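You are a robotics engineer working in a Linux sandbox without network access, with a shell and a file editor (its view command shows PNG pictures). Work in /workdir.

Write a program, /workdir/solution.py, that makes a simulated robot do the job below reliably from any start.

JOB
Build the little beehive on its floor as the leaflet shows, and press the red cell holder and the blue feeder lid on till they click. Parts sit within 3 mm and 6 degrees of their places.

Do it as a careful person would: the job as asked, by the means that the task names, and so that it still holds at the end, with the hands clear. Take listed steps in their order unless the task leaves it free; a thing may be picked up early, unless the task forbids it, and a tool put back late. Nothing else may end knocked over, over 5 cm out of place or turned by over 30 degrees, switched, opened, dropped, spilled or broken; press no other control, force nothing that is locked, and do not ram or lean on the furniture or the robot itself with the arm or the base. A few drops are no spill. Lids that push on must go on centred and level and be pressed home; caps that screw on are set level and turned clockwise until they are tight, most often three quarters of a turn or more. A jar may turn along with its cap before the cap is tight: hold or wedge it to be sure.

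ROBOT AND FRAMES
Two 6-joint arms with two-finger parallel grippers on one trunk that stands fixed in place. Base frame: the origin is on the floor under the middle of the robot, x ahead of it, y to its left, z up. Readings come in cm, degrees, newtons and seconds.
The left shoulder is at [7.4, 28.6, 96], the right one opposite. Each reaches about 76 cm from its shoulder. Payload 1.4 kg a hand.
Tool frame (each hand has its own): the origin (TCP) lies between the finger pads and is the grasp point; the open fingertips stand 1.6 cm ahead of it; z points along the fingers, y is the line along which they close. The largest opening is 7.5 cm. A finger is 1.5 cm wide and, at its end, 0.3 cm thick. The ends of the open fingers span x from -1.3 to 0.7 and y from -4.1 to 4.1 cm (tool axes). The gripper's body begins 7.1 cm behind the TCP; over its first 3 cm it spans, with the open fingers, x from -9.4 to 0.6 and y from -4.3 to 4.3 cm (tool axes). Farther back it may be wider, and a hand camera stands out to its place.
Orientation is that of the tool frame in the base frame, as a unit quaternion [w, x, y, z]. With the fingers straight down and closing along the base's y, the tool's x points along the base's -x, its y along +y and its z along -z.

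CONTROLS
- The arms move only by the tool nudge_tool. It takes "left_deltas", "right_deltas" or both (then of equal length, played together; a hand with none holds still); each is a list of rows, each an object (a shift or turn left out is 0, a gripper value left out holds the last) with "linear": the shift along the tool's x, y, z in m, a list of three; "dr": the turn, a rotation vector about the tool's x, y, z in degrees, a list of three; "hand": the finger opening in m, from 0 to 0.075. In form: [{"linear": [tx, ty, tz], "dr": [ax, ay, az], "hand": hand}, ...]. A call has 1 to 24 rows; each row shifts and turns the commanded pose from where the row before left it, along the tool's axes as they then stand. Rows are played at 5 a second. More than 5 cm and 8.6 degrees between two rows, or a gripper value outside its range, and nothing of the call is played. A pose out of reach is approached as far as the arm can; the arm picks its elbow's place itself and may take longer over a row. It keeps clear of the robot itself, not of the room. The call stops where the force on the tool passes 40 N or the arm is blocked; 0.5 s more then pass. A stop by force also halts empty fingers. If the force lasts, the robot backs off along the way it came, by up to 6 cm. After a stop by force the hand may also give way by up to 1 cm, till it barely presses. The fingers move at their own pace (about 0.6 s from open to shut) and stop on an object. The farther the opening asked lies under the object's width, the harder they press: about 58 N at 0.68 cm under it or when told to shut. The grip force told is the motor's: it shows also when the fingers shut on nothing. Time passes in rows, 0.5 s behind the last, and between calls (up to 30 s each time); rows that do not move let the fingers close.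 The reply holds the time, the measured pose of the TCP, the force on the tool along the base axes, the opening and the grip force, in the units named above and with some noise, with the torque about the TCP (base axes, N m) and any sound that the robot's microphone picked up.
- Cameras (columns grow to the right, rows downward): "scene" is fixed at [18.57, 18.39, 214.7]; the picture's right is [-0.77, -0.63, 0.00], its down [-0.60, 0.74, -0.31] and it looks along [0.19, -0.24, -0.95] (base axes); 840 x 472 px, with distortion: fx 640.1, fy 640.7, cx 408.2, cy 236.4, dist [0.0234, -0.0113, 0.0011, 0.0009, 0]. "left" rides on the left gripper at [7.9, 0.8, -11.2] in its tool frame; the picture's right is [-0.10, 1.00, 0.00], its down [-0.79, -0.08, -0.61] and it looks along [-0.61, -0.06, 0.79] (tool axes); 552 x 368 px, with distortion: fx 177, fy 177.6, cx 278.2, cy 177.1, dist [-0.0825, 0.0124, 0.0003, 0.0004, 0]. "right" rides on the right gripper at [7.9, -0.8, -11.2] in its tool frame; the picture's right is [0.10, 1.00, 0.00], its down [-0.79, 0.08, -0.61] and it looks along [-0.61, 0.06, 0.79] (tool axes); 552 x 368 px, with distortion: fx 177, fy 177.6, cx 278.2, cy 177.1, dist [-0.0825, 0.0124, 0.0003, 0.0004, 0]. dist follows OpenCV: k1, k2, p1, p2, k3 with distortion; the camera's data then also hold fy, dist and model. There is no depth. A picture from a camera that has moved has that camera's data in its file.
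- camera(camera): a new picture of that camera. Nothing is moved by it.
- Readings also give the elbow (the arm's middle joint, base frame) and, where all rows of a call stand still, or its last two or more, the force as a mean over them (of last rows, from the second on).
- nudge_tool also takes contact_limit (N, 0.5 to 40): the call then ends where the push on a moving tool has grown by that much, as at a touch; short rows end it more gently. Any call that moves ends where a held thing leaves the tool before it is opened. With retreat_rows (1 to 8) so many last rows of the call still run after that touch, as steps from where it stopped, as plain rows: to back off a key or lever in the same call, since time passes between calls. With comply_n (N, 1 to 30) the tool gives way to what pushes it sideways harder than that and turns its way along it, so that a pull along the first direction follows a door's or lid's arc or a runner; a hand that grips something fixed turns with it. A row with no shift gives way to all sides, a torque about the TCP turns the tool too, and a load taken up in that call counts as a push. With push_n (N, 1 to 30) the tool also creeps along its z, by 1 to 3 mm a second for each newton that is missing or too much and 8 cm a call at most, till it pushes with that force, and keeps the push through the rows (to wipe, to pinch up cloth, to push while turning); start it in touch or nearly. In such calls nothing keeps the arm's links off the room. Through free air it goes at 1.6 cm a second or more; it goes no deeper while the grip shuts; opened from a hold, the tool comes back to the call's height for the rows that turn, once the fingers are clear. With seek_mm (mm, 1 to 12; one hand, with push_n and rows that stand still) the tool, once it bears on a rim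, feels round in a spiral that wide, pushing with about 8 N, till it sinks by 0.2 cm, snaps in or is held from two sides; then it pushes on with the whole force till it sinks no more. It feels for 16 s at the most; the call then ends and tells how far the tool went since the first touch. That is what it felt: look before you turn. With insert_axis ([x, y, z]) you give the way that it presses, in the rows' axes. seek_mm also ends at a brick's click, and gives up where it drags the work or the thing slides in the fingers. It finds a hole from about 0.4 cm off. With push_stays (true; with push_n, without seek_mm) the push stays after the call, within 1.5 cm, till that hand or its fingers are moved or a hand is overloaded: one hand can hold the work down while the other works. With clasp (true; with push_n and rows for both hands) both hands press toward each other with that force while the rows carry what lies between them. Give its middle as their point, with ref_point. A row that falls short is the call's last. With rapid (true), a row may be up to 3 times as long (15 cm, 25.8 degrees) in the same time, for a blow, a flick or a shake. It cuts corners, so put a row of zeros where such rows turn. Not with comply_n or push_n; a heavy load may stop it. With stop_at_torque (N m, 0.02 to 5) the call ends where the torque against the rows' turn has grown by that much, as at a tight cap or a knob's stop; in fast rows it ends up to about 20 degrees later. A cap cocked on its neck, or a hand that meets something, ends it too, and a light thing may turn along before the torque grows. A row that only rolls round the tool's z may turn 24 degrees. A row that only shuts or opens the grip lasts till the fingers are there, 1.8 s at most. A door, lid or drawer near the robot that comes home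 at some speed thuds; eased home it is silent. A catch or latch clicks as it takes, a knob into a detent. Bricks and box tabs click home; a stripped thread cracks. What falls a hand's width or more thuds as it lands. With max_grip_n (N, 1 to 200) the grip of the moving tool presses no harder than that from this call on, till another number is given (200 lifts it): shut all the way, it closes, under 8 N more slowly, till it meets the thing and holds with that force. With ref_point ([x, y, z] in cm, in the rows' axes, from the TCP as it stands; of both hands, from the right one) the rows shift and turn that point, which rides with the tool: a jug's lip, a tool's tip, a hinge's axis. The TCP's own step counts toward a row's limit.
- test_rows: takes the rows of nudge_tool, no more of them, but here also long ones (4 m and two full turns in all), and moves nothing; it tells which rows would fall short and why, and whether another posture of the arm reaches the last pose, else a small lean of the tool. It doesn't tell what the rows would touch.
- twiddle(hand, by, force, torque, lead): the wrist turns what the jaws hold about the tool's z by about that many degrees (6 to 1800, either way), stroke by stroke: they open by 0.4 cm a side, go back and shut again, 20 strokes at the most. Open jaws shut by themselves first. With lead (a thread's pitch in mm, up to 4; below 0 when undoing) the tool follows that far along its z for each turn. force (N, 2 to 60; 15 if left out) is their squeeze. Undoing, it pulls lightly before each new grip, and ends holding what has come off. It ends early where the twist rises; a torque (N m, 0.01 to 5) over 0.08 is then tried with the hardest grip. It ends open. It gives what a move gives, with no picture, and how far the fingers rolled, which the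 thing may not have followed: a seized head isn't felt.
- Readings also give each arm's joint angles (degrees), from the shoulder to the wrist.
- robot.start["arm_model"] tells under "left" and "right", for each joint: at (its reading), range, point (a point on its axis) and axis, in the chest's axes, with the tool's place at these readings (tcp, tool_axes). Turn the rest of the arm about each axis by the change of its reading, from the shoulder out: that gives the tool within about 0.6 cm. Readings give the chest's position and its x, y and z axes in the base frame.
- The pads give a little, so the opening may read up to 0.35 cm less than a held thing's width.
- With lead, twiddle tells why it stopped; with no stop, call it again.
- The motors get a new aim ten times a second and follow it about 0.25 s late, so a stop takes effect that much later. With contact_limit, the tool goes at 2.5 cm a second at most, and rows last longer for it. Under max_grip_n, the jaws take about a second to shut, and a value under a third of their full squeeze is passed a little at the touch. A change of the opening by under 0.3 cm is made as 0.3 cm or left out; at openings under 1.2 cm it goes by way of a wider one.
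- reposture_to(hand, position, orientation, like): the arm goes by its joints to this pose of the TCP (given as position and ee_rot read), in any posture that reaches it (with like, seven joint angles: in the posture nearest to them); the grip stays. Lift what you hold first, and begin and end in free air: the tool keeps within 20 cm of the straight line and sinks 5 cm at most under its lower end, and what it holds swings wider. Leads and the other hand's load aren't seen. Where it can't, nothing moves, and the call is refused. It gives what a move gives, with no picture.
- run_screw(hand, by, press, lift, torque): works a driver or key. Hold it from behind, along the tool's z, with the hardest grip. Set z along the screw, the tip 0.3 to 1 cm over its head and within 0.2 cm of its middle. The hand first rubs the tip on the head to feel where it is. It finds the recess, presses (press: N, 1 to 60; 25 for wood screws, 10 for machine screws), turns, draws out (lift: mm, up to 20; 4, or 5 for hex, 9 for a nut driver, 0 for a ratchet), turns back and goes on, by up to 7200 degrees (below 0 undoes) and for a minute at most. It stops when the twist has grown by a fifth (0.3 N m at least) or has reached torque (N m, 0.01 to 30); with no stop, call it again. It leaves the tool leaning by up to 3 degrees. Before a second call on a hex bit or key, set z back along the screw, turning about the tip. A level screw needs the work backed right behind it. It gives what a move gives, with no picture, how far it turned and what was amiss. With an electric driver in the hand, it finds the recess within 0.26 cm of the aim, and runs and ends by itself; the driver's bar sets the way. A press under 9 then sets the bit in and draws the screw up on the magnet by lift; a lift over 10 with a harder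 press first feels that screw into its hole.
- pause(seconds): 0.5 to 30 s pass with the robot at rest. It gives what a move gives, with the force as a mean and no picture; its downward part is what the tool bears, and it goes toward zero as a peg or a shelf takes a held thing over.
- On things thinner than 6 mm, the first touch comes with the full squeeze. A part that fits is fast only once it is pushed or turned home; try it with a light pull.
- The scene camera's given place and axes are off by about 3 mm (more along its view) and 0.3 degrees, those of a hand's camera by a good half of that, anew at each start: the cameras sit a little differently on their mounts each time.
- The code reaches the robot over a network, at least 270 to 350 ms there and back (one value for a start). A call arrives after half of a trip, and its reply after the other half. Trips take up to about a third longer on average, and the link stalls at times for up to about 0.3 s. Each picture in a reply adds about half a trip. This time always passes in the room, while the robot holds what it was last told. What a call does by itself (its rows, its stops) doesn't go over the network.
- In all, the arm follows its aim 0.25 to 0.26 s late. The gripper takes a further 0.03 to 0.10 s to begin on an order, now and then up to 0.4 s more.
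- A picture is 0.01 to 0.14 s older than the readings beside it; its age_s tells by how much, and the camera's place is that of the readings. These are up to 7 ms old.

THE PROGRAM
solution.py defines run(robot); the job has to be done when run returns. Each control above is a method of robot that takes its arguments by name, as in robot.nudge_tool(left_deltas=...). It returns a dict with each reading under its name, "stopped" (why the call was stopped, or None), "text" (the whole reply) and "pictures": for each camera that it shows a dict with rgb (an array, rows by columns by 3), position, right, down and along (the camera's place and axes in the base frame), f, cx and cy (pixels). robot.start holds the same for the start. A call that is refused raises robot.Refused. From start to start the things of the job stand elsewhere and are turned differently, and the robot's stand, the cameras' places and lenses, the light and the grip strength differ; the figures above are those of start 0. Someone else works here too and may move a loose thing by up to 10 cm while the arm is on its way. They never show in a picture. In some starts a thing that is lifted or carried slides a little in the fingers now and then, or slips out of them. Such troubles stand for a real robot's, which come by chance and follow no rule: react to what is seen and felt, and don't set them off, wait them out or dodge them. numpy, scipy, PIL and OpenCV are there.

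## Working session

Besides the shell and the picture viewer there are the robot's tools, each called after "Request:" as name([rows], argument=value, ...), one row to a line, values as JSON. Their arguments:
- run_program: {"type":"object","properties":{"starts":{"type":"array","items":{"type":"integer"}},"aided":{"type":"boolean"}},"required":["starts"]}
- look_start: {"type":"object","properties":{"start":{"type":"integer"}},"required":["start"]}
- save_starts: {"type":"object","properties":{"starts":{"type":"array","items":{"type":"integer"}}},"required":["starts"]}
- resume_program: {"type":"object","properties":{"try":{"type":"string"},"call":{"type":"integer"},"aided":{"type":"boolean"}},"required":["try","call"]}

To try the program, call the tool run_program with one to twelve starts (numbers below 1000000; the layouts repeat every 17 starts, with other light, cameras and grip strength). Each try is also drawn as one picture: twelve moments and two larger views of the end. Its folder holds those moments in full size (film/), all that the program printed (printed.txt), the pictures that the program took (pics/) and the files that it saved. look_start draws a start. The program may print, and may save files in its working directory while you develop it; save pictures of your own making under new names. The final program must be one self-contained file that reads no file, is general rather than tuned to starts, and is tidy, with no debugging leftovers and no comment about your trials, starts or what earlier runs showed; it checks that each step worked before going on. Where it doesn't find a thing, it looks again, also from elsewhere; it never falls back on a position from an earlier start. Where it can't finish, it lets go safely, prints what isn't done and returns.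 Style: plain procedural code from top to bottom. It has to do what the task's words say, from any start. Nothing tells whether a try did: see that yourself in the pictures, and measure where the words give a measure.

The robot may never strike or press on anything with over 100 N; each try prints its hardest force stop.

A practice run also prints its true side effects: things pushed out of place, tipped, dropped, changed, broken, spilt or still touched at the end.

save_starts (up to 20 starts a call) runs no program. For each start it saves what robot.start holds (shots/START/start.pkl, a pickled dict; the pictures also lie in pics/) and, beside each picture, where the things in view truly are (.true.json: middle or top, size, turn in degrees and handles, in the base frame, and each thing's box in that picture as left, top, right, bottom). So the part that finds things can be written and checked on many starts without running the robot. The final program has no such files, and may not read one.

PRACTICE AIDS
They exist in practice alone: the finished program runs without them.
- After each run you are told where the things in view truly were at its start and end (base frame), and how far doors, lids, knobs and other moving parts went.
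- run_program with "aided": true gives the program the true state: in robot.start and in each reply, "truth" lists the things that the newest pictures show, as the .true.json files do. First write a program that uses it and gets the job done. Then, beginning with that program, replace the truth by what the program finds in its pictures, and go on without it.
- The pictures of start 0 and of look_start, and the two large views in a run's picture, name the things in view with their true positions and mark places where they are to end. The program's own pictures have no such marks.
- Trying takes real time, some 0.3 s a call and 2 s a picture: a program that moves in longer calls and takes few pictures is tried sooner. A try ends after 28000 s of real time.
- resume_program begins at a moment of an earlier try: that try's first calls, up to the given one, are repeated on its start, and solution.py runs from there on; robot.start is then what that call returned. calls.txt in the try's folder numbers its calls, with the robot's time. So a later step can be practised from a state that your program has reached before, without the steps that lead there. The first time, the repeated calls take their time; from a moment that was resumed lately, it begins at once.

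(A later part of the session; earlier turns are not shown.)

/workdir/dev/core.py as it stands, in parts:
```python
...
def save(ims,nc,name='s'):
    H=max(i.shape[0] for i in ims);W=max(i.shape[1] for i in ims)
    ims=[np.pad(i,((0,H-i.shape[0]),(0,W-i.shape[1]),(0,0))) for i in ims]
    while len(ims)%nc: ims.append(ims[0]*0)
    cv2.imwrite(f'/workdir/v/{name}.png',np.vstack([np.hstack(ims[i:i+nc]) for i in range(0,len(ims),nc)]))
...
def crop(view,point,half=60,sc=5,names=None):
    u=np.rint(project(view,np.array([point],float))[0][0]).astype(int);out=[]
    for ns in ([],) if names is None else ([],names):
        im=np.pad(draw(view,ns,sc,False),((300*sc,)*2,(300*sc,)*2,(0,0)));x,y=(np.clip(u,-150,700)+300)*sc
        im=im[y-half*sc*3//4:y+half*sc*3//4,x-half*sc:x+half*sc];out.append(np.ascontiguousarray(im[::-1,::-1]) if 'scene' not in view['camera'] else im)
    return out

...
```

```bash
cd /workdir && ./mk.sh final && grep -n "truth\|DEV\|open(\|pickle" solution.py | head; rm -rf src_028; cp -r src src_028; cat src/k_job.py
```

```text
2356 solution.py


# ---------------------------------------------------------------------------------------------------- picking, placing

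HOVER = 4.5         # above a grasp
POISE = 0.45        # above a rim
MOST_SETBACKS = 10  # with one part


def reach_for(robot, name, goal):
    """Brings a hand to above a part, for a grasp that also suits the goal. Returns the plan."""
    for _ in range(3):
        plan = plan_grasp(name, goal)
        if not plan:
            break
        go_to(robot, plan["hand"], shifted(z=HOVER) @ where(name) @ plan["grasp"], plan["opening"])
        try:
            look(robot, [plan["hand"]], rest_spreads(name, 1))
        except Trouble:
            if WORLD[name]["parent"] in PARTS:      # it has come off its seat
                forget(name)
            raise
        if lifting_strain(plan["hand"], name, where(name) @ plan["grasp"]) < BARRED:
            return plan
        lift(robot, plan["hand"], 3.5, gently=False)
    raise Trouble(f"no hand can take the {name}")


def take_hold(robot, name, goal):
    """Shuts a hand on a part. Returns the plan of the grasp."""
    plan = reach_for(robot, name, goal)
    hand, grasp = plan["hand"], plan["grasp"]
    glide(robot, hand, shifted(z=2.2) @ where(name) @ grasp, twist=0.7)
    look(robot, [hand], rest_spreads(name, 0.3))
    glide(robot, hand, where(name) @ grasp, twist=0.7)
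    off = step_between(where(name) @ grasp, where(hand)) * (1, 0, 1, 0, 1, 0)
    set_grip(robot, hand, 0)
    if not -0.6 < ARMS[hand]["opening"] - plan["width"] < 0.4 + plan["slant"] / 25:
        set_grip(robot, hand, plan["opening"])
        UNSURE.add(name)
        raise Trouble(f"the fingers missed the {name}")
    put(name, where(hand) @ inverse(plan["square"] @ stepped(off)), hand)
    ARMS[hand]["width"] = ARMS[hand]["opening"]
    return plan


def pick(robot, name, goal):
    """Takes a part up."""
    sunk = WORLD[name]["parent"] is not None
    plan = take_hold(robot, name, goal)
    lift(robot, plan["hand"], max(3.5, sunk * (PARTS[name]["lift"] + 1.5)), gently=sunk)
    look(robot, [plan["hand"]], {name: slip_spread(name, 1) + plan["slant"] / 4 * np.repeat((0.02, 1), 3)})


def nearest_turn(name, goal):
    """The goal, turned so that the part, which looks the same then, has the least turning left to do."""
    turn = yaw_of(inverse(goal) @ where(name))
    return goal @ turned(z=turn - wrapped(turn, 1e-3 if PARTS[name]["round"] else 360 / len(PARTS[name]["turns"])))


def miss_of(name, frame, goal, key=TCP):
    """How far a part at this pose is off the goal, in the seat's axes, at each of its ends at the key's height."""
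    reach = SHAPES[name]["high"] * (1, 1, 0) * (0.7 if PARTS[name]["round"] else 1)
    ends, goal = key + corners((-1, 1), (-1, 1), (0,)) * reach, nearest_turn(name, goal)
    off = (carried(frame, ends) - carried(goal, ends)) @ goal[:3, :3]
    return np.c_[np.tile(off.mean(axis=0)[:2], (4, 1)), off[:, 2]] if PARTS[name]["round"] else off


def carry_over(robot, name, goal):
    """Carries a held part to above the goal. Returns how far above."""
    hand, height, tool = holder_of(name), max(PARTS[name]["lift"], 1.5) + 2, best_placing(name, goal)[1]
    if hand_room(tool, ARMS[hand]["width"], others_than(name)) < -0.6:
        raise Trouble(f"there is no room for the hand with the {name}")
    go_to(robot, hand, shifted(z=height) @ tool)
    return height


def let_go(robot, name, carrier):
    """Opens the hand as far as there is room, and lifts it off the part."""
    hand = holder_of(name)
    put(name, where(name), carrier)
    width, others = ARMS[hand]["width"], others_than(name)
    gap = max((2.2, 1.4, 1.0, 0.6), key=lambda gap: min(hand_room(where(hand), width + gap, others), 0.35) + gap / 50)
    set_grip(robot, hand, width + gap)
    if abs(where(hand)[2, 1]) > 0.7:        # one finger is under the part
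        steer(robot, hand, where(hand) @ shifted(x=-2.5))
    lift(robot, hand, HOVER)


def set_down(robot, name, spot, by_feel=False):
    """Takes a part to a pose on the table; by feel, it lets go wherever the part comes to bear."""
    if spot is None:
        raise Trouble(f"there is no room for the {name}")
    if not holder_of(name):
        pick(robot, name, spot)
    hand = holder_of(name)
    carry_over(robot, name, spot)
    spot = nearest_turn(name, spot)
    if not by_feel:
        look(robot, [hand], {name: slip_spread(name, 1)})
        glide(robot, hand, shifted(z=0.5) @ tool_for(name, spot), twist=1.0, within=0.5)
    sink(robot, hand, shifted(z=-0.3) @ tool_for(name, spot), twist=1.0)
    if not by_feel and carried(where(name), SHAPES[name]["points"])[:, 2].min() > TABLE + 0.6:
        raise Trouble(f"the {name} won't come down to the table")
    let_go(robot, name, None)
    put(name, settled(name, nearest_turn(name, spot)))
    if look(robot, [hand], rest_spreads(name, 0.6)) < STEADY and len(RESTS[name]) > 1:
        UNSURE.add(name)
        raise Trouble(f"the {name} may have tipped over")


# ----------------------------------------------------------------------------------------------------------- building

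def watch(robot, name, scale=0.4):
    """Looks with both hands' cameras at a held part and at what it is to go on."""
    look(robot, HANDS, {name: slip_spread(name, scale), **carrier_spreads(PARTS[name]["carrier"], scale)})


def key_point(name, rim):
    return carried(WORLD[name]["pose"], rim["key"])


def twist_of(name, rim):
    return 3.0 if PARTS[name]["round"] else 28 * rim["play"].min() / SHAPES[name]["high"][:2].max()


def over_seat(name, height, offset=(0, 0)):
    """The tool's pose with the held part so far off its seat."""
    return tool_for(name, shifted(*offset, height) @ nearest_turn(name, seat_of(name)))


def shoulder_turn(name, rim, drop):
    """The change of the shoulder alone that lowers a held part by drop. No other move is as steady."""
    return -drop / point_rates(holder_of(name), key_point(name, rim))[2, 1] * SHOULDER


def height_over(name, rim):
    return where(name)[2, 3] - seat_of(name)[2, 3] - rim["height"]


def miss_at_rim(name, rim, offset):
    """How far aside a held part would pass the rim if the shoulder lowered it, as a share of its play."""
    hand = holder_of(name)
    tool = true_tool(hand, ARMS[hand]["joints"] + shoulder_turn(name, rim, height_over(name, rim)))
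    off = miss_of(name, tool @ WORLD[name]["pose"], shifted(*offset) @ seat_of(name), rim["key"])
    return length(off[:, :2] / rim["play"]).max()


def is_poised(name, rim, offset, share):
    return miss_at_rim(name, rim, offset) < share and 0 < height_over(name, rim) < POISE + 0.45


def poise(robot, name, rim, offset):
    """Brings a held part to just above a rim, where the shoulder alone will take it in."""
    hand, lead = holder_of(name), learnt_lead(holder_of(name))
    for _ in range(4):
        rates = point_rates(hand, key_point(name, rim))
        rates[:2] = seat_of(name)[:2, :2].T @ (rates[:2] - np.outer(rates[:2, 1] / rates[2, 1], rates[2]))
        rates /= np.array([*rim["play"] / 3, 0.16, 1.0, 1.0, twist_of(name, rim)])[:, None]
        wanted = joints_to_read(hand, over_seat(name, rim["height"], offset)) + shoulder_turn(name, rim, -POISE)
        change = best_change(hand, rates, wanted - ARMS[hand]["joints"], rim["roomy"])
        if change.any():
            creep(robot, hand, change, rim["roomy"], rim["roomy"])
        if has_clicked() or is_poised(name, rim, offset, 0.75):
            return
    ARMS[hand].update(lead)


def is_past(name, rim):
    """Whether a part has gone in. One that has to be pressed in need only be centred."""
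    off = miss_of(name, where(name), seat_of(name), rim["key"])
    return off[:, 2].max() < rim["height"] - rim["depth"] or PARTS[name]["clicks"] and length(off[:, :2]).max() < 0.15


def pass_rim(robot, name, rim):
    """Lines a held part up over a rim and lowers it past; where it catches, it tries again a little aside."""
    hand = holder_of(name)
    for attempt in range(5):
        offset = 0.06 * max(attempt - 1, 0) ** 0.7 * np.array([np.cos(2.4 * attempt), np.sin(2.4 * attempt)])
        if attempt or height_over(name, rim) > POISE + 0.6:
            above = over_seat(name, rim["height"] + POISE + 0.25)
            glide(robot, hand, above, key_point(name, rim), twist_of(name, rim), 0.35)
            watch(robot, name)
        for _ in range(3):
            if not (has_clicked() or is_poised(name, rim, offset, 0.9)):
                poise(robot, name, rim, offset)
                watch(robot, name)
        for _ in range(2):
            if not has_clicked():
                drop = max(height_over(name, rim) + rim["depth"], 0.12) + 0.38
                creep(robot, hand, shoulder_turn(name, rim, drop), free=False)
                watch(robot, name)
            if has_clicked() or is_past(name, rim):
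                return
    raise Trouble(f"the {name} won't go in")


def press_home(robot, hand):
    """Presses down, harder and harder, till something clicks. The jolt of that may stop the arm."""
    load, lowest = held_by(hand), where(hand)[2, 3] - 1.8
    try:
        for force in range(8, 36, 3):
            if not HEARD and where(hand)[2, 3] > lowest:
                bear_down(robot, hand, force)
    except Trouble:
        if held_by(hand) != load:
            raise


def take_for_seat(robot, name):
    """Takes a part up for its seat. Where no grasp suits both places well, it is first set down elsewhere."""
    for _ in range(3):
        cost = seating_cost(name)
        spot = None if cost < REGRASP else choose_spot(name, where("floor"))
        if spot is None or cost < min(fetching_cost(name, spot, where("floor")) + 6, BARRED / 2):
            break
        set_down(robot, name, spot)
    if not holder_of(name):
        pick(robot, name, seat_of(name))


def lower_in(robot, name):
    """Takes a part to its seat in the hive and lowers it in."""
    part, last_rim = PARTS[name], PARTS[name]["rims"][-1]
    take_for_seat(robot, name)
    hand = holder_of(name)
    height = carry_over(robot, name, seat_of(name))
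    travel(robot, other_hand(hand), plan_watch(hand, name, height), 7.5)
    watch(robot, name, 1)
    if part["lift"] > part["rims"][0]["height"] + 3:
        glide(robot, hand, over_seat(name, part["lift"] - 0.5), key_point(name, last_rim), twist_of(name, last_rim))
        watch(robot, name)
    for rim in part["rims"]:
        pass_rim(robot, name, rim)
    sink(robot, hand, over_seat(name, 0), key_point(name, last_rim), twist_of(name, last_rim))


def put_in(robot, name):
    """Brings a part to its seat, presses it if it is to click, and lets go. One that has been pressed in vain may be
    stuck fast, so it is only taken hold of anew."""
    part = PARTS[name]
    try:
        if part["clicks"] and WORLD[name]["parent"] == part["carrier"] and is_past(name, part["rims"][-1]):
            take_hold(robot, name, seat_of(name))
        else:
            lower_in(robot, name)
        if part["clicks"]:
            press_home(robot, holder_of(name))
    except Trouble:
        if not (has_clicked() and holder_of(name)):
            raise
    if part["clicks"]:
        bear_down(robot, holder_of(name), 0)
    let_go(robot, name, part["carrier"])


def sits_right(name):
    """Whether a part is down on its seat. A frame is hard to see in the box, but is either down or well off."""
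    rim, leeway = PARTS[name]["rims"][-1], 2 if name in IN_STAND else 1
    off = miss_of(name, where(name), seat_of(name), rim["key"]) / leeway
    centred = length(off.mean(axis=0)[:2]) < 0.35 and length(off[:, :2]).max() < 0.65
    return centred and off[:, 2].max() < max(0.3, rim["height"] / 3)


def build_in(robot, name):
    """Brings a part to its seat and makes sure that it sits there. It is then reckoned in the hive's own turn."""
    clicks = PARTS[name]["clicks"]
    if not has_clicked():
        put_in(robot, name)
        look(robot, HANDS, rest_spreads(name, 1))
    if not (has_clicked() if clicks else sits_right(name)):
        raise Trouble(f"the {name} doesn't sit right")
    seat, play = seat_of(name), np.array([0.2, 0.2, 0, 0, 0, 2]) * (not clicks)
    off = step_between(seat, where(name) @ inverse(nearest_turn(name, seat)) @ seat)
    put(name, seat @ stepped(np.clip(off, -play, play)), PARTS[name]["carrier"])
    BUILT.extend(part for part in ORDER if part in family(name))
    HEARD.clear()


def prepare_site(robot):
    """Puts the floor where both arms can work on it, after setting aside the small parts that lie there."""
    site, in_way = choose_site()
    for name in in_way:
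        set_down(robot, name, choose_spot(name, site))
    if not np.allclose(site, where("floor"), atol=0.3):
        set_down(robot, "floor", site)


def back_off(robot):
    """Raises the hands clear of everything, with what they hold."""
    for hand in HANDS:
        bear_down(robot, hand, 0)
        for step in range(4):
            if not is_clear(hand):
                lift(robot, hand, 3.5, gently=step == 0)


def free_hands(robot, but=None, by_feel=False):
    """Sets down on the table what the hands hold, but for one part."""
    for name in set(filter(holder_of, things())) - {but}:
        set_down(robot, name, choose_spot(name, where("floor")), by_feel)


def tidy_up(robot):
    """Stands on the table again the parts that have tipped over or come to lie on something, from the top down."""
    for name in sorted(free_parts(), key=lambda name: -where(name)[2, 3]):
        for moves in itertools.count():
            if name in UNSURE or not is_standing(name):
                free_hands(robot)
                inspect(robot, name)
            if name not in free_parts() or is_standing(name):
                break
            if moves == 3:
                raise Trouble(f"the {name} won't stand")
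            UNSURE.add(name)
            set_down(robot, name, choose_spot(name, where("floor")))
        UNSURE.discard(name)


def withdraw(robot):
    """Leaves the work with the hands empty and parked."""
    for attempt in range(4):
        try:
            if attempt or len(BUILT) < len(ORDER):
                back_off(robot)
            if attempt < 3:
                free_hands(robot, by_feel=attempt > 0)
            for hand in HANDS:
                park(robot, hand)
            return
        except (Trouble, robot.Refused) as trouble:
            print("Setback:", trouble)


def run(robot):
    wake_arms(robot)
    prepared, troubled, setbacks = False, False, 0
    while len(BUILT) < len(ORDER) and setbacks < MOST_SETBACKS:
        try:
            if troubled:
                back_off(robot)
            if troubled or not TABLE_TINT or ORDER[len(BUILT)] not in things():
                survey(robot)
            name = ORDER[len(BUILT)]
            for lost in {"floor", name} - set(things()):
                raise Trouble(f"the {lost} can't be found")
            tidy_up(robot)
            free_hands(robot, but=name if prepared else None)
            if not prepared:
                prepare_site(robot)
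            prepared, troubled = True, False
            build_in(robot, name)
            setbacks = 0
            for hand in HANDS:
                SHUNNED[hand].clear()
        except Exception as trouble:
            print("Setback:", trouble)
            troubled, setbacks = True, setbacks + 1
            UNSURE.update({ORDER[len(BUILT)]} & set(SMALL))
            for hand in HANDS:
                SHUNNED[hand].append((ARMS[hand]["joints"], 4))
    withdraw(robot)
    if len(BUILT) < len(ORDER):
        print("Not done:", ", ".join(ORDER[len(BUILT):]))
```

Request:
run_program(starts=[200,201,202,203,204,205,206,207,208,209], aided=false)

```text
start 200: the program ran to its end; ended at 1513 s after 767 calls; force stops 0; side effects: none; picture: runs/028_start200/film.png
truly, at the start (base frame, cm): hive floor middle [46.6, -11.6, 75.9], turned 96.0 degrees; floor grille middle [26.5, 0.4, 74.8], turned 99.0 degrees; entrance block middle [45.4, 6.7, 74.8], turned -106.0 degrees; brood box middle [53.9, -38.1, 78.9], turned 90.0 degrees; comb frame middle [35.2, -29.1, 79.0], turned -95.0 degrees; comb frame middle [35.0, -32.5, 79.0], turned -95.0 degrees; comb frame middle [34.4, -39.3, 79.0], turned -95.0 degrees; comb frame middle [34.2, -42.7, 79.0], turned -95.0 degrees; dummy board middle [34.7, -35.9, 79.0], turned -95.0 degrees; crown board middle [30.2, 17.4, 75.2], turned -101.0 degrees; feeder dish middle [28.6, -18.1, 75.5], turned 129.0 degrees; feeder cup middle [45.9, -24.6, 74.9], turned -103.0 degrees; hive roof middle [59.8, 23.4, 77.9], turned -176.0 degrees; queen cell holder middle [59.9, -20.2, 75.0], turned -121.0 degrees; feeder lid middle [54.4, 8.1, 74.9], turned -128.0 degrees; frame stand middle [34.7, -35.9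, 78.1], turned -95.0 degrees
truly, at the end (base frame, cm): hive floor middle [37.8, -6.9, 75.9], turned -30.0 degrees; entrance block middle [35.5, -10.7, 76.2], turned 149.0 degrees; brood box middle [38.5, -5.6, 81.9], turned 149.0 degrees; hive roof middle [38.5, -5.7, 89.3], turned 149.0 degrees; frame stand middle [34.7, -35.9, 78.1], turned -95.0 degrees; float middle [29.0, 42.0, 75.1], turned -90.0 degrees; bowl hood middle [29.0, 51.5, 77.4], turned -90.0 degrees; cream spout middle [46.4, 44.0, 76.2], turned -90.0 degrees; bowl base middle [29.0, 62.5, 78.6], turned -90.0 degrees
Setback: the lid has swung in the fingers

start 201: the program ran to its end; ended at 1669 s after 821 calls; force stops 0; side effects: none; picture: runs/028_start201/film.png
truly, at the start (base frame, cm): hive floor middle [53.1, -9.3, 75.9], turned -180.0 degrees; floor grille middle [25.7, 0.5, 74.8], turned -84.0 degrees; entrance block middle [39.3, 0.7, 74.8], turned 152.0 degrees; brood box middle [52.4, -31.1, 78.9], turned 28.0 degrees; comb frame middle [30.9, -22.1, 79.0], turned -86.0 degrees; comb frame middle [31.1, -25.5, 79.0], turned -86.0 degrees; comb frame middle [31.6, -32.3, 79.0], turned -86.0 degrees; comb frame middle [31.9, -35.7, 79.0], turned -86.0 degrees; dummy board middle [31.4, -28.9, 79.0], turned -86.0 degrees; crown board middle [30.9, 20.3, 75.2], turned -92.0 degrees; feeder dish middle [23.3, -13.9, 75.5], turned 148.0 degrees; feeder cup middle [59.1, 4.4, 74.9], turned -111.0 degrees; hive roof middle [51.6, 22.2, 77.9], turned -131.0 degrees; queen cell holder middle [34.4, -12.7, 75.0], turned 15.0 degrees; feeder lid middle [32.8, 35.9, 74.9], turned -10.0 degrees; frame stand middle [31.4, -28.9, 78.1], turned -86.0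 degrees
truly, at the end (base frame, cm): hive floor middle [30.6, -5.0, 75.9], turned -90.0 degrees; entrance block middle [26.1, -5.0, 76.2], turned -89.0 degrees; brood box middle [32.0, -5.0, 81.9], turned 90.0 degrees; hive roof middle [32.0, -5.1, 89.3], turned 90.0 degrees; frame stand middle [31.4, -28.9, 78.1], turned -86.0 degrees; cream spout middle [46.4, 49.0, 76.2], turned -90.0 degrees
Setback: the left hand is blocked

start 202: the program ran to its end; ended at 2511 s after 1255 calls; force stops 0; side effects: none; picture: runs/028_start202/film.png
truly, at the start (base frame, cm): hive floor middle [62.7, -12.4, 75.9], turned -178.0 degrees; floor grille middle [42.8, -1.9, 74.8], turned -81.0 degrees; entrance block middle [52.5, 1.0, 74.8], turned -2.0 degrees; brood box middle [62.3, -33.4, 78.9], turned -87.0 degrees; comb frame middle [44.1, -26.6, 79.0], turned -88.0 degrees; comb frame middle [44.2, -30.0, 79.0], turned -88.0 degrees; comb frame middle [44.4, -36.8, 79.0], turned -88.0 degrees; comb frame middle [44.5, -40.2, 79.0], turned -88.0 degrees; dummy board middle [44.3, -33.4, 79.0], turned -88.0 degrees; crown board middle [46.2, 16.8, 75.2], turned -86.0 degrees; feeder dish middle [42.2, -19.6, 75.5], turned -102.0 degrees; feeder cup middle [49.5, -18.6, 74.9], turned -81.0 degrees; hive roof middle [66.7, 15.2, 77.9], turned -102.0 degrees; queen cell holder middle [49.8, -10.5, 75.0], turned -115.0 degrees; feeder lid middle [44.5, 32.0, 74.9], turned 134.0 degrees; bowl hood middle [44.0, 51.5, 77.4], turned -90.0 degrees
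truly, at the end (base frame, cm): hive floor middle [46.0, -4.6, 75.9], turned -179.0 degrees; entrance block middle [46.0, -0.2, 76.2], turned 1.0 degrees; brood box middle [46.0, -6.1, 81.9], turned 1.0 degrees; crown board middle [46.0, -6.1, 87.2], turned -180.0 degrees; feeder dish middle [50.3, -6.1, 87.7], turned -122.0 degrees; hive roof middle [41.9, -21.1, 80.0], turned 2.0 degrees; queen cell holder middle [41.2, -6.1, 87.1], turned -125.0 degrees; feeder lid middle [50.3, -6.1, 89.7], turned 149.0 degrees; frame stand middle [43.9, -36.5, 78.1], turned -86.0 degrees; float middle [44.0, 42.0, 75.1], turned -90.0 degrees; bowl hood middle [44.0, 51.5, 77.4], turned -90.0 degrees
Setback: the box doesn't sit right
Setback: the fingers missed the roof
Setback: the roof has swung in the fingers
Setback: the left hand is blocked
Setback: the left hand is blocked
Setback: the left hand is blocked
Setback: the box isn't where it was expected
Setback: the left hand is blocked
Setback: the left hand is blocked
Setback: the roof doesn't sit right
Setback: the roof can't be found
Not done: roof

start 203: the program ran to its end; ended at 2139 s after 1138 calls; force stops 0; side effects: none; picture: runs/028_start203/film.png
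truly, at the start (base frame, cm): hive floor middle [62.4, -8.9, 75.9], turned 11.0 degrees; floor grille middle [36.8, 0.9, 74.8], turned -89.0 degrees; entrance block middle [45.9, -4.5, 74.8], turned -116.0 degrees; brood box middle [64.8, -30.6, 78.9], turned -83.0 degrees; comb frame middle [42.0, -23.5, 79.0], turned -84.0 degrees; comb frame middle [42.4, -26.8, 79.0], turned -84.0 degrees; comb frame middle [43.1, -33.6, 79.0], turned -84.0 degrees; comb frame middle [43.5, -37.0, 79.0], turned -84.0 degrees; dummy board middle [42.8, -30.2, 79.0], turned -84.0 degrees; crown board middle [40.5, 17.8, 75.2], turned 83.0 degrees; feeder dish middle [38.0, -14.0, 75.5], turned -69.0 degrees; feeder cup middle [32.1, -32.8, 74.9], turned 71.0 degrees; hive roof middle [60.4, 10.8, 77.9], turned 180.0 degrees; queen cell holder middle [47.9, -16.4, 75.0], turned -180.0 degrees; feeder lid middle [44.8, 35.5, 74.9], turned -97.0 degrees; frame stand middle [42.8, -30.2, 78.1], turned -84.0 degrees
truly, at the end (base frame, cm): hive floor middle [40.4, -5.9, 75.9], turned 90.0 degrees; brood box middle [38.8, -5.8, 81.9], turned -90.0 degrees; hive roof middle [38.9, -5.8, 89.3], turned 90.0 degrees; frame stand middle [42.8, -30.2, 78.1], turned -84.0 degrees; float middle [39.0, 47.0, 75.1], turned -90.0 degrees; bowl hood middle [39.0, 56.5, 77.4], turned -90.0 degrees
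Setback: the block won't go in
Setback: the block won't go in
Setback: the block won't go in

start 204: the program ran to its end; ended at 1748 s after 868 calls; force stops 0; side effects: none; picture: runs/028_start204/film.png
truly, at the start (base frame, cm): hive floor middle [57.9, -14.2, 75.9], turned -86.0 degrees; floor grille middle [37.2, -5.5, 74.8], turned -95.0 degrees; entrance block middle [44.3, -15.2, 74.8], turned 51.0 degrees; brood box middle [64.3, -39.0, 78.9], turned 119.0 degrees; comb frame middle [40.5, -32.5, 79.0], turned -92.0 degrees; comb frame middle [40.4, -35.9, 79.0], turned -92.0 degrees; comb frame middle [40.1, -42.7, 79.0], turned -92.0 degrees; comb frame middle [40.0, -46.1, 79.0], turned -92.0 degrees; dummy board middle [40.3, -39.3, 79.0], turned -92.0 degrees; crown board middle [40.6, 11.2, 75.2], turned -85.0 degrees; feeder dish middle [36.3, -18.6, 75.5], turned -104.0 degrees; feeder cup middle [48.9, -26.9, 74.9], turned -166.0 degrees; hive roof middle [61.8, 12.2, 77.9], turned -170.0 degrees; queen cell holder middle [43.9, -23.3, 75.0], turned -117.0 degrees; feeder lid middle [52.8, 28.3, 74.9], turned -175.0 degrees; frame stand middle [40.3, -39.3, 78.1], turned -92.0 degrees
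truly, at the end (base frame, cm): hive floor middle [40.5, -10.1, 75.9], turned 0.0 degrees; entrance block middle [40.4, -14.6, 76.2], turned 0.0 degrees; brood box middle [40.6, -8.6, 81.9], turned -180.0 degrees; hive roof middle [40.7, -8.6, 89.3], turned 180.0 degrees; frame stand middle [40.3, -39.3, 78.1], turned -92.0 degrees; bowl hood middle [39.0, 46.5, 77.4], turned -90.0 degrees; float middle [39.0, 37.0, 75.1], turned -90.0 degrees; bowl base middle [39.0, 57.5, 78.6], turned -90.0 degrees; cream spout middle [56.4, 39.0, 76.2], turned -90.0 degrees
Setback: the grille isn't where it was expected
Setback: the crown slipped out of the fingers

start 205: the program ran to its end; ended at 1843 s after 950 calls; force stops 0; side effects: none; picture: runs/028_start205/film.png
truly, at the start (base frame, cm): hive floor middle [62.2, -10.4, 75.9], turned 12.0 degrees; floor grille middle [37.6, -0.6, 74.8], turned -87.0 degrees; entrance block middle [31.5, 8.1, 74.8], turned 83.0 degrees; brood box middle [62.2, -31.7, 78.9], turned -79.0 degrees; comb frame middle [40.1, -19.6, 79.0], turned -88.0 degrees; comb frame middle [40.2, -23.0, 79.0], turned -88.0 degrees; comb frame middle [40.4, -29.8, 79.0], turned -88.0 degrees; comb frame middle [40.5, -33.2, 79.0], turned -88.0 degrees; dummy board middle [40.3, -26.4, 79.0], turned -88.0 degrees; crown board middle [41.0, 17.0, 75.2], turned -90.0 degrees; feeder dish middle [35.4, -10.8, 75.5], turned -98.0 degrees; feeder cup middle [50.0, -26.2, 74.9], turned 16.0 degrees; hive roof middle [60.0, 19.7, 77.9], turned -72.0 degrees; queen cell holder middle [46.2, 2.9, 75.0], turned -39.0 degrees; feeder lid middle [42.7, 31.5, 74.9], turned 154.0 degrees; frame stand middle [40.3, -26.4, 78.1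], turned -88.0 degrees
truly, at the end (base frame, cm): hive floor middle [42.3, -5.9, 75.9], turned -15.0 degrees; entrance block middle [41.2, -10.2, 76.2], turned -16.0 degrees; brood box middle [42.7, -4.4, 81.9], turned -16.0 degrees; hive roof middle [42.6, -4.3, 89.3], turned -16.0 degrees; frame stand middle [40.3, -26.4, 78.1], turned -88.0 degrees; float middle [39.0, 47.0, 75.1], turned -90.0 degrees; bowl hood middle [39.0, 56.5, 77.4], turned -90.0 degrees
Setback: the block isn't where it was expected
Setback: the left arm was hindered

start 206: the program ran to its end; ended at 1580 s after 798 calls; force stops 0; side effects: none; picture: runs/028_start206/film.png
truly, at the start (base frame, cm): hive floor middle [59.9, -7.8, 75.9], turned 87.0 degrees; floor grille middle [32.3, 0.8, 74.8], turned -18.0 degrees; entrance block middle [41.7, -5.6, 74.8], turned -93.0 degrees; brood box middle [58.4, -31.6, 78.9], turned -167.0 degrees; comb frame middle [39.4, -21.8, 79.0], turned -90.0 degrees; comb frame middle [39.4, -25.2, 79.0], turned -90.0 degrees; comb frame middle [39.4, -32.0, 79.0], turned -90.0 degrees; comb frame middle [39.4, -35.4, 79.0], turned -90.0 degrees; dummy board middle [39.4, -28.6, 79.0], turned -90.0 degrees; crown board middle [36.5, 19.5, 75.2], turned -85.0 degrees; feeder dish middle [30.6, -13.1, 75.5], turned -96.0 degrees; feeder cup middle [46.4, -8.3, 74.9], turned -90.0 degrees; hive roof middle [60.4, 27.7, 77.9], turned 107.0 degrees; queen cell holder middle [47.7, -0.4, 75.0], turned -24.0 degrees; feeder lid middle [34.0, 36.8, 74.9], turned 70.0 degrees; frame stand middle [39.4, -28.6, 78.1], turned -90.0 degrees
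truly, at the end (base frame, cm): hive floor middle [42.8, -3.6, 75.9], turned 120.0 degrees; brood box middle [41.5, -4.4, 81.9], turned -60.0 degrees; hive roof middle [41.6, -4.5, 89.3], turned 120.0 degrees; frame stand middle [39.4, -28.6, 78.1], turned -90.0 degrees; float middle [34.0, 47.0, 75.1], turned -90.0 degrees; bowl hood middle [34.0, 56.5, 77.4], turned -90.0 degrees; cream spout middle [51.4, 49.0, 76.2], turned -90.0 degrees

start 207: the program ran to its end; ended at 1640 s after 821 calls; force stops 0; side effects: none; picture: runs/028_start207/film.png
truly, at the start (base frame, cm): hive floor middle [49.0, -6.6, 75.9], turned -100.0 degrees; floor grille middle [27.0, 2.4, 74.8], turned 169.0 degrees; entrance block middle [37.0, 2.1, 74.8], turned -94.0 degrees; brood box middle [50.5, -31.7, 78.9], turned 74.0 degrees; comb frame middle [31.7, -20.5, 79.0], turned -85.0 degrees; comb frame middle [32.0, -23.9, 79.0], turned -85.0 degrees; comb frame middle [32.6, -30.7, 79.0], turned -85.0 degrees; comb frame middle [32.9, -34.0, 79.0], turned -85.0 degrees; dummy board middle [32.3, -27.3, 79.0], turned -85.0 degrees; crown board middle [31.6, 17.7, 75.2], turned -92.0 degrees; feeder dish middle [24.4, -8.9, 75.5], turned -137.0 degrees; feeder cup middle [51.7, 10.5, 74.9], turned -137.0 degrees; hive roof middle [50.4, 25.4, 77.9], turned -1.0 degrees; queen cell holder middle [32.1, -9.6, 75.0], turned 164.0 degrees; feeder lid middle [32.4, 35.4, 74.9], turned 58.0 degrees; frame stand middle [32.3, -27.3, 78.1], turned -85.0 degrees
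truly, at the end (base frame, cm): hive floor middle [32.3, -5.5, 75.9], turned -90.0 degrees; entrance block middle [27.8, -5.5, 76.2], turned -91.0 degrees; brood box middle [33.7, -5.4, 81.9], turned 90.0 degrees; hive roof middle [33.8, -5.5, 89.3], turned -91.0 degrees; frame stand middle [32.3, -27.3, 78.1], turned -85.0 degrees; bowl hood middle [29.0, 56.5, 77.4], turned -90.0 degrees; cream spout middle [46.4, 49.0, 76.2], turned -90.0 degrees
Setback: the grille isn't where it was expected

start 208: the program ran to its end; ended at 1702 s after 840 calls; force stops 0; side effects: none; picture: runs/028_start208/film.png
truly, at the start (base frame, cm): hive floor middle [59.6, -13.2, 75.9], turned -85.0 degrees; floor grille middle [32.5, -5.5, 74.8], turned -90.0 degrees; entrance block middle [29.3, -20.3, 74.8], turned -127.0 degrees; brood box middle [56.1, -34.6, 78.9], turned 32.0 degrees; comb frame middle [36.7, -28.5, 79.0], turned -93.0 degrees; comb frame middle [36.5, -31.9, 79.0], turned -93.0 degrees; comb frame middle [36.1, -38.7, 79.0], turned -93.0 degrees; comb frame middle [35.9, -42.1, 79.0], turned -93.0 degrees; dummy board middle [36.3, -35.3, 79.0], turned -93.0 degrees; crown board middle [35.5, 11.5, 75.2], turned -80.0 degrees; feeder dish middle [40.0, -17.5, 75.5], turned -107.0 degrees; feeder cup middle [46.6, 4.2, 74.9], turned 171.0 degrees; hive roof middle [57.8, 16.3, 77.9], turned -174.0 degrees; queen cell holder middle [42.4, -5.5, 75.0], turned 86.0 degrees; feeder lid middle [37.9, 31.6, 74.9], turned -70.0 degrees; bowl hood middle [34.0, 51.5, 77.4], turned -90.0 degrees
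truly, at the end (base frame, cm): hive floor middle [41.9, -11.6, 75.9], turned -31.0 degrees; entrance block middle [39.5, -15.5, 76.2], turned 149.0 degrees; brood box middle [42.7, -10.2, 81.9], turned 149.0 degrees; hive roof middle [42.8, -10.4, 89.3], turned 149.0 degrees; frame stand middle [36.4, -35.3, 78.1], turned -94.0 degrees; float middle [34.0, 42.0, 75.1], turned -90.0 degrees; bowl hood middle [34.0, 51.5, 77.4], turned -90.0 degrees; cream spout middle [51.4, 44.0, 76.2], turned -90.0 degrees; bowl base middle [34.0, 62.5, 78.6], turned -90.0 degrees
Setback: the dish isn't where it was expected

start 209: the program ran to its end; ended at 1687 s after 820 calls; force stops 0; side effects: none; picture: runs/028_start209/film.png
truly, at the start (base frame, cm): hive floor middle [46.6, -5.5, 75.9], turned -85.0 degrees; floor grille middle [27.0, -0.1, 74.8], turned -93.0 degrees; entrance block middle [34.0, -0.9, 74.8], turned -89.0 degrees; brood box middle [50.2, -27.8, 78.9], turned 9.0 degrees; comb frame middle [30.5, -22.7, 79.0], turned -83.0 degrees; comb frame middle [30.9, -26.1, 79.0], turned -83.0 degrees; comb frame middle [31.8, -32.8, 79.0], turned -83.0 degrees; comb frame middle [32.2, -36.2, 79.0], turned -83.0 degrees; dummy board middle [31.3, -29.5, 79.0], turned -83.0 degrees; crown board middle [30.5, 19.5, 75.2], turned -85.0 degrees; feeder dish middle [27.1, -12.6, 75.5], turned 97.0 degrees; feeder cup middle [60.8, -4.8, 74.9], turned -37.0 degrees; hive roof middle [53.2, 18.3, 77.9], turned -81.0 degrees; queen cell holder middle [34.3, -13.6, 75.0], turned -72.0 degrees; feeder lid middle [37.3, 36.5, 74.9], turned 89.0 degrees; frame stand middle [31.3, -29.5, 78.1], turned -83.0 degrees
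truly, at the end (base frame, cm): hive floor middle [37.2, -7.2, 75.9], turned -30.0 degrees; entrance block middle [35.0, -11.1, 76.2], turned 150.0 degrees; brood box middle [37.9, -5.9, 81.9], turned -30.0 degrees; hive roof middle [37.9, -5.9, 89.3], turned -31.0 degrees; frame stand middle [31.4, -29.5, 78.1], turned -82.0 degrees; bowl hood middle [29.0, 56.5, 77.4], turned -90.0 degrees; cream spout middle [46.4, 49.0, 76.2], turned -90.0 degrees
Setback: the dish isn't where it was expected
```

```bash
cd /workdir && ls runs/028_start202 runs/028_start202/film && cat runs/028_start202/printed.txt && tail -n 330 runs/028_start202/calls.txt | cut -c1-150 | head -30
```

```text
runs/028_start202:
calls.txt
film
film.png
pics
printed.txt
solution.py

runs/028_start202/film:
00_0s.png
01_78s.png
02_171s.png
03_340s.png
04_647s.png
05_889s.png
06_1358s.png
07_1854s.png
08_2135s.png
09_2317s.png
10_2472s.png
11_2511s.png
Setback: the box doesn't sit right
Setback: the fingers missed the roof
Setback: the roof has swung in the fingers
Setback: the left hand is blocked
Setback: the left hand is blocked
Setback: the left hand is blocked
Setback: the box isn't where it was expected
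Setback: the left hand is blocked
Setback: the left hand is blocked
Setback: the roof doesn't sit right
Setback: the roof can't be found
Not done: roof
926 1736.2 s test_rows
927 1741.6 s nudge_tool
928 1741.8 s camera
929 1744.8 s nudge_tool
930 1746.8 s nudge_tool
931 1748.8 s nudge_tool
932 1750.8 s nudge_tool
933 1751.1 s camera
934 1753.9 s nudge_tool
935 1755.5 s nudge_tool
936 1758.3 s nudge_tool
937 1758.6 s camera
938 1760.1 s test_rows
939 1764.9 s nudge_tool
940 1765.6 s test_rows
941 1771.2 s nudge_tool
942 1774.0 s nudge_tool
943 1774.8 s test_rows
944 1779.8 s nudge_tool
945 1780.1 s camera
946 1780.5 s camera
947 1784.5 s nudge_tool
948 1784.8 s camera
949 1785.3 s camera
950 1789.0 s nudge_tool
951 1791.6 s nudge_tool
952 1794.2 s nudge_tool
953 1794.5 s camera
954 1794.9 s camera
955 1798.0 s nudge_tool
```

View /workdir/runs/028_start202/film.png

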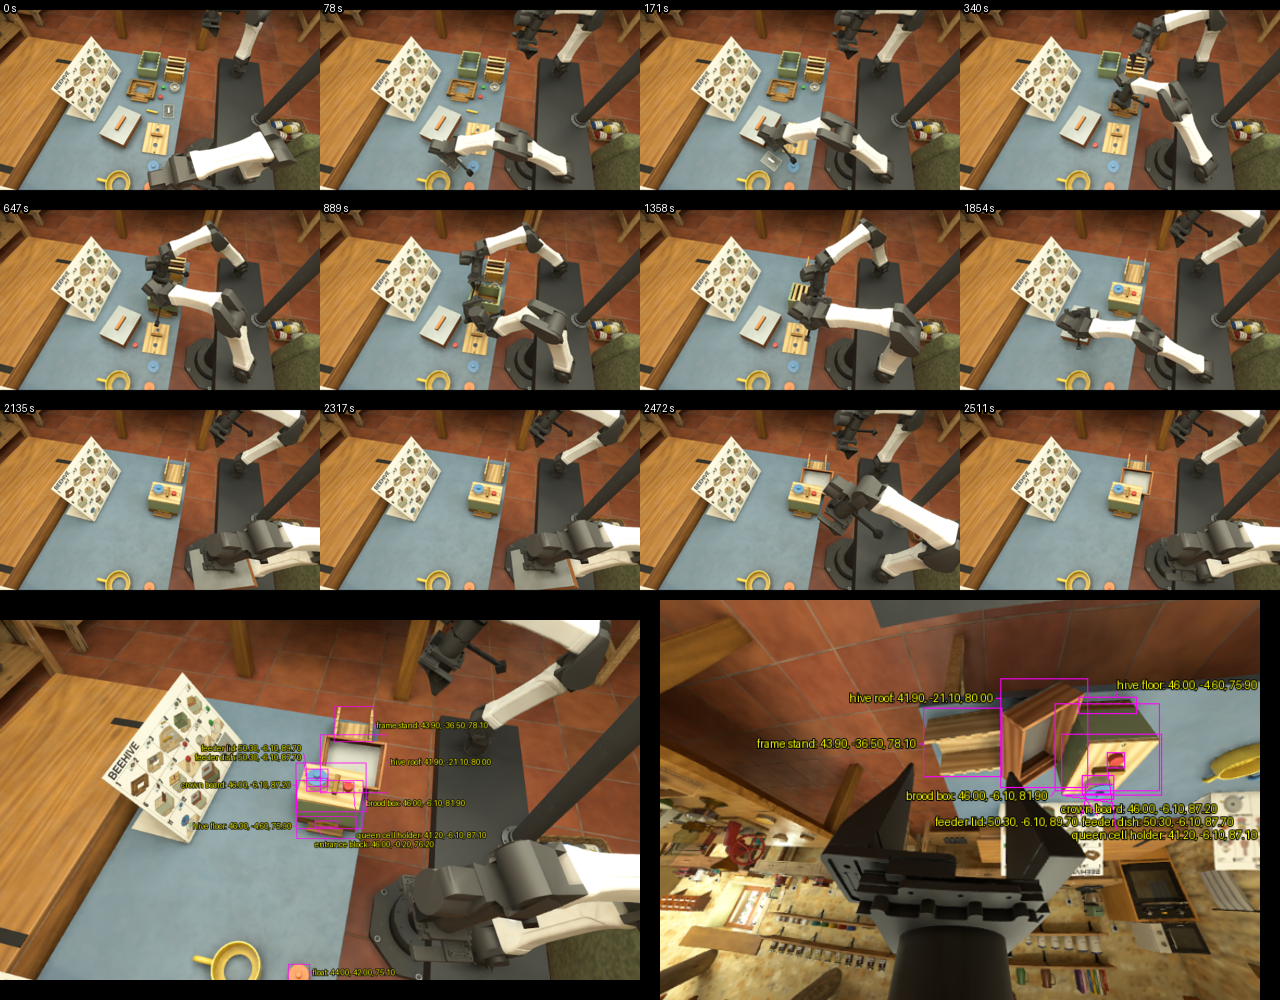

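```bash
cd /workdir && python - <<'E'
from PIL import Image, ImageDraw
import glob
S=[200,201,203,204,205,206,207,208,209]
W,H=426,300
out=Image.new('RGB',(W*3,H*3))
for i,s in enumerate(S):
    im=Image.open(f'runs/028_start{s}/film.png').crop((0,620,640,980)).crop((120,20,560,330)).resize((W,H))
    ImageDraw.Draw(im).text((4,4),str(s),fill='white')
    out.paste(im,(i%3*W,i//3*H))
out.save('v/s.png')
E
ls runs/028_start202/pics | wc -l; ls runs/028_start202/pics | tail -60 | tr '\n' ' '; sed -n '1040,1256p' runs/028_start202/calls.txt | awk '{printf "%s:%s:%s ", $1,$2,substr($4,1,5)}'
```

```text
866
931_left.json 931_left.png 932_right.json 932_right.png 934_left.json 934_left.png 935_right.json 935_right.png 940_left.json 940_left.png 941_right.json 941_right.png 944_right.json 944_right.png 946_right.json 946_right.png 951_right.json 951_right.png 955_left.json 955_left.png 956_right.json 956_right.png 958_left.json 958_left.png 959_right.json 959_right.png 964_left.json 964_left.png 965_right.json 965_right.png 967_left.json 967_left.png 968_right.json 968_right.png 970_left.json 970_left.png 971_right.json 971_right.png 973_left.json 973_left.png 974_right.json 974_right.png 976_left.json 976_left.png 977_right.json 977_right.png 979_left.json 979_left.png 980_right.json 980_right.png 986_left.json 986_left.png 987_right.json 987_right.png 990_left.json 990_left.png 995_left.json 995_left.png 999_left.json 999_left.png 1040:1991.3:nudge 1041:1992.5:nudge 1042:1993.2:test_ 1043:1998.9:nudge 1044:2001.9:nudge 1045:2002.2:test_ 1046:2007.8:nudge 1047:2008.1:camer 1048:2008.6:camer 1049:2009.0:camer 1050:2015.6:test_ 1051:2021.2:nudge 1052:2024.0:nudge 1053:2024.5:test_ 1054:2028.7:nudge 1055:2029.0:camer 1056:2029.4:camer 1057:2037.2:nudge 1058:2039.2:nudge 1059:2041.2:nudge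 1060:2043.2:nudge 1061:2045.2:nudge 1062:2047.2:nudge 1063:2048.9:nudge 1064:2050.9:nudge 1065:2053.3:nudge 1066:2054.5:nudge 1067:2054.9:test_ 1068:2060.5:nudge 1069:2063.1:nudge 1070:2063.4:test_ 1071:2067.6:nudge 1072:2067.9:camer 1073:2068.4:camer 1074:2068.8:camer 1075:2075.2:test_ 1076:2080.8:nudge 1077:2084.2:nudge 1078:2084.7:test_ 1079:2088.9:nudge 1080:2089.2:camer 1081:2089.6:camer 1082:2098.1:nudge 1083:2100.5:nudge 1084:2102.9:nudge 1085:2105.3:nudge 1086:2107.7:nudge 1087:2110.1:nudge 1088:2112.5:nudge 1089:2114.5:nudge 1090:2116.6:nudge 1091:2119.2:nudge 1092:2120.4:nudge 1093:2120.8:test_ 1094:2126.4:nudge 1095:2130.0:nudge 1096:2130.3:test_ 1097:2134.6:nudge 1098:2134.8:camer 1099:2135.3:camer 1100:2135.7:camer 1101:2141.4:test_ 1102:2147.1:nudge 1103:2150.9:nudge 1104:2151.4:test_ 1105:2155.6:nudge 1106:2155.9:camer 1107:2156.3:camer 1108:2163.3:nudge 1109:2164.5:nudge 1110:2165.3:test_ 1111:2170.9:nudge 1112:2174.7:nudge 1113:2175.0:test_ 1114:2179.2:nudge 1115:2179.5:camer 1116:2179.9:camer 1117:2180.3:camer 1118:2186.5:test_ 1119:2192.2:nudge 1120:2196.0:nudge 1121:2196.5:test_ 1122:2201.3:nudge 1123:2201.6:camer 1124:2202.1:camer 1125:2210.0:nudge 1126:2210.3:camer 1127:2210.7:camer 1128:2217.3:nudge 1129:2219.3:nudge 1130:2221.3:nudge 1131:2223.3:nudge 1132:2225.4:nudge 1133:2227.4:nudge 1134:2229.1:nudge 1135:2231.2:nudge 1136:2233.8:nudge 1137:2234.9:nudge 1138:2235.7:test_ 1139:2241.3:nudge 1140:2245.1:nudge 1141:2245.4:test_ 1142:2250.4:nudge 1143:2250.7:camer 1144:2251.2:camer 1145:2251.6:camer 1146:2259.6:test_ 1147:2265.3:nudge 1148:2268.9:nudge 1149:2269.7:test_ 1150:2273.5:nudge 1151:2274.5:repos 1152:2274.8:camer 1153:2275.2:camer 1154:2283.9:nudge 1155:2286.5:nudge 1156:2288.9:nudge 1157:2291.4:nudge 1158:2293.8:nudge 1159:2296.0:nudge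 1160:2298.0:nudge 1161:2300.0:nudge 1162:2302.4:nudge 1163:2303.6:nudge 1164:2304.0:test_ 1165:2309.6:nudge 1166:2312.8:nudge 1167:2313.2:test_ 1168:2317.0:nudge 1169:2317.3:camer 1170:2317.7:camer 1171:2318.2:camer 1172:2326.2:test_ 1173:2331.9:nudge 1174:2335.7:nudge 1175:2336.2:test_ 1176:2340.6:nudge 1177:2340.9:camer 1178:2341.4:camer 1179:2349.1:nudge 1180:2351.1:nudge 1181:2353.1:nudge 1182:2355.1:nudge 1183:2355.4:camer 1184:2355.8:camer 1185:2362.8:nudge 1186:2364.8:nudge 1187:2366.9:nudge 1188:2368.9:nudge 1189:2370.9:nudge 1190:2371.2:camer 1191:2371.6:camer 1192:2378.9:nudge 1193:2381.5:nudge 1194:2384.1:nudge 1195:2386.7:nudge 1196:2387.0:camer 1197:2387.4:camer 1198:2394.3:nudge 1199:2396.9:nudge 1200:2399.7:nudge 1201:2402.5:nudge 1202:2402.8:camer 1203:2403.2:camer 1204:2410.2:nudge 1205:2412.9:nudge 1206:2415.5:nudge 1207:2418.1:nudge 1208:2418.4:camer 1209:2418.8:camer 1210:2425.2:nudge 1211:2425.5:camer 1212:2425.9:camer 1213:2432.5:nudge 1214:2434.1:nudge 1215:2436.3:nudge 1216:2439.3:nudge 1217:2439.6:camer 1218:2440.0:camer 1219:2443.9:nudge 1220:2445.2:nudge 1221:2445.5:test_ 1222:2451.2:nudge 1223:2452.3:nudge 1224:2452.7:test_ 1225:2457.1:nudge 1226:2457.5:camer 1227:2457.9:camer 1228:2458.4:camer 1229:2465.0:test_ 1230:2468.3:nudge 1231:2468.6:test_ 1232:2471.8:nudge 1233:2472.1:camer 1234:2472.6:camer 1235:2473.0:camer 1236:2477.2:test_ 1237:2480.1:nudge 1238:2480.4:test_ 1239:2483.2:nudge 1240:2483.5:camer 1241:2483.9:camer 1242:2484.4:camer 1243:2489.5:test_ 1244:2492.7:nudge 1245:2493.0:test_ 1246:2496.2:nudge 1247:2496.5:camer 1248:2496.9:camer 1249:2497.4:camer 1250:2503.4:nudge 1251:2504.7:nudge 1252:2505.0:test_ 1253:2508.0:nudge 1254:2508.3:test_ 1255:2511.3:nudge 
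```

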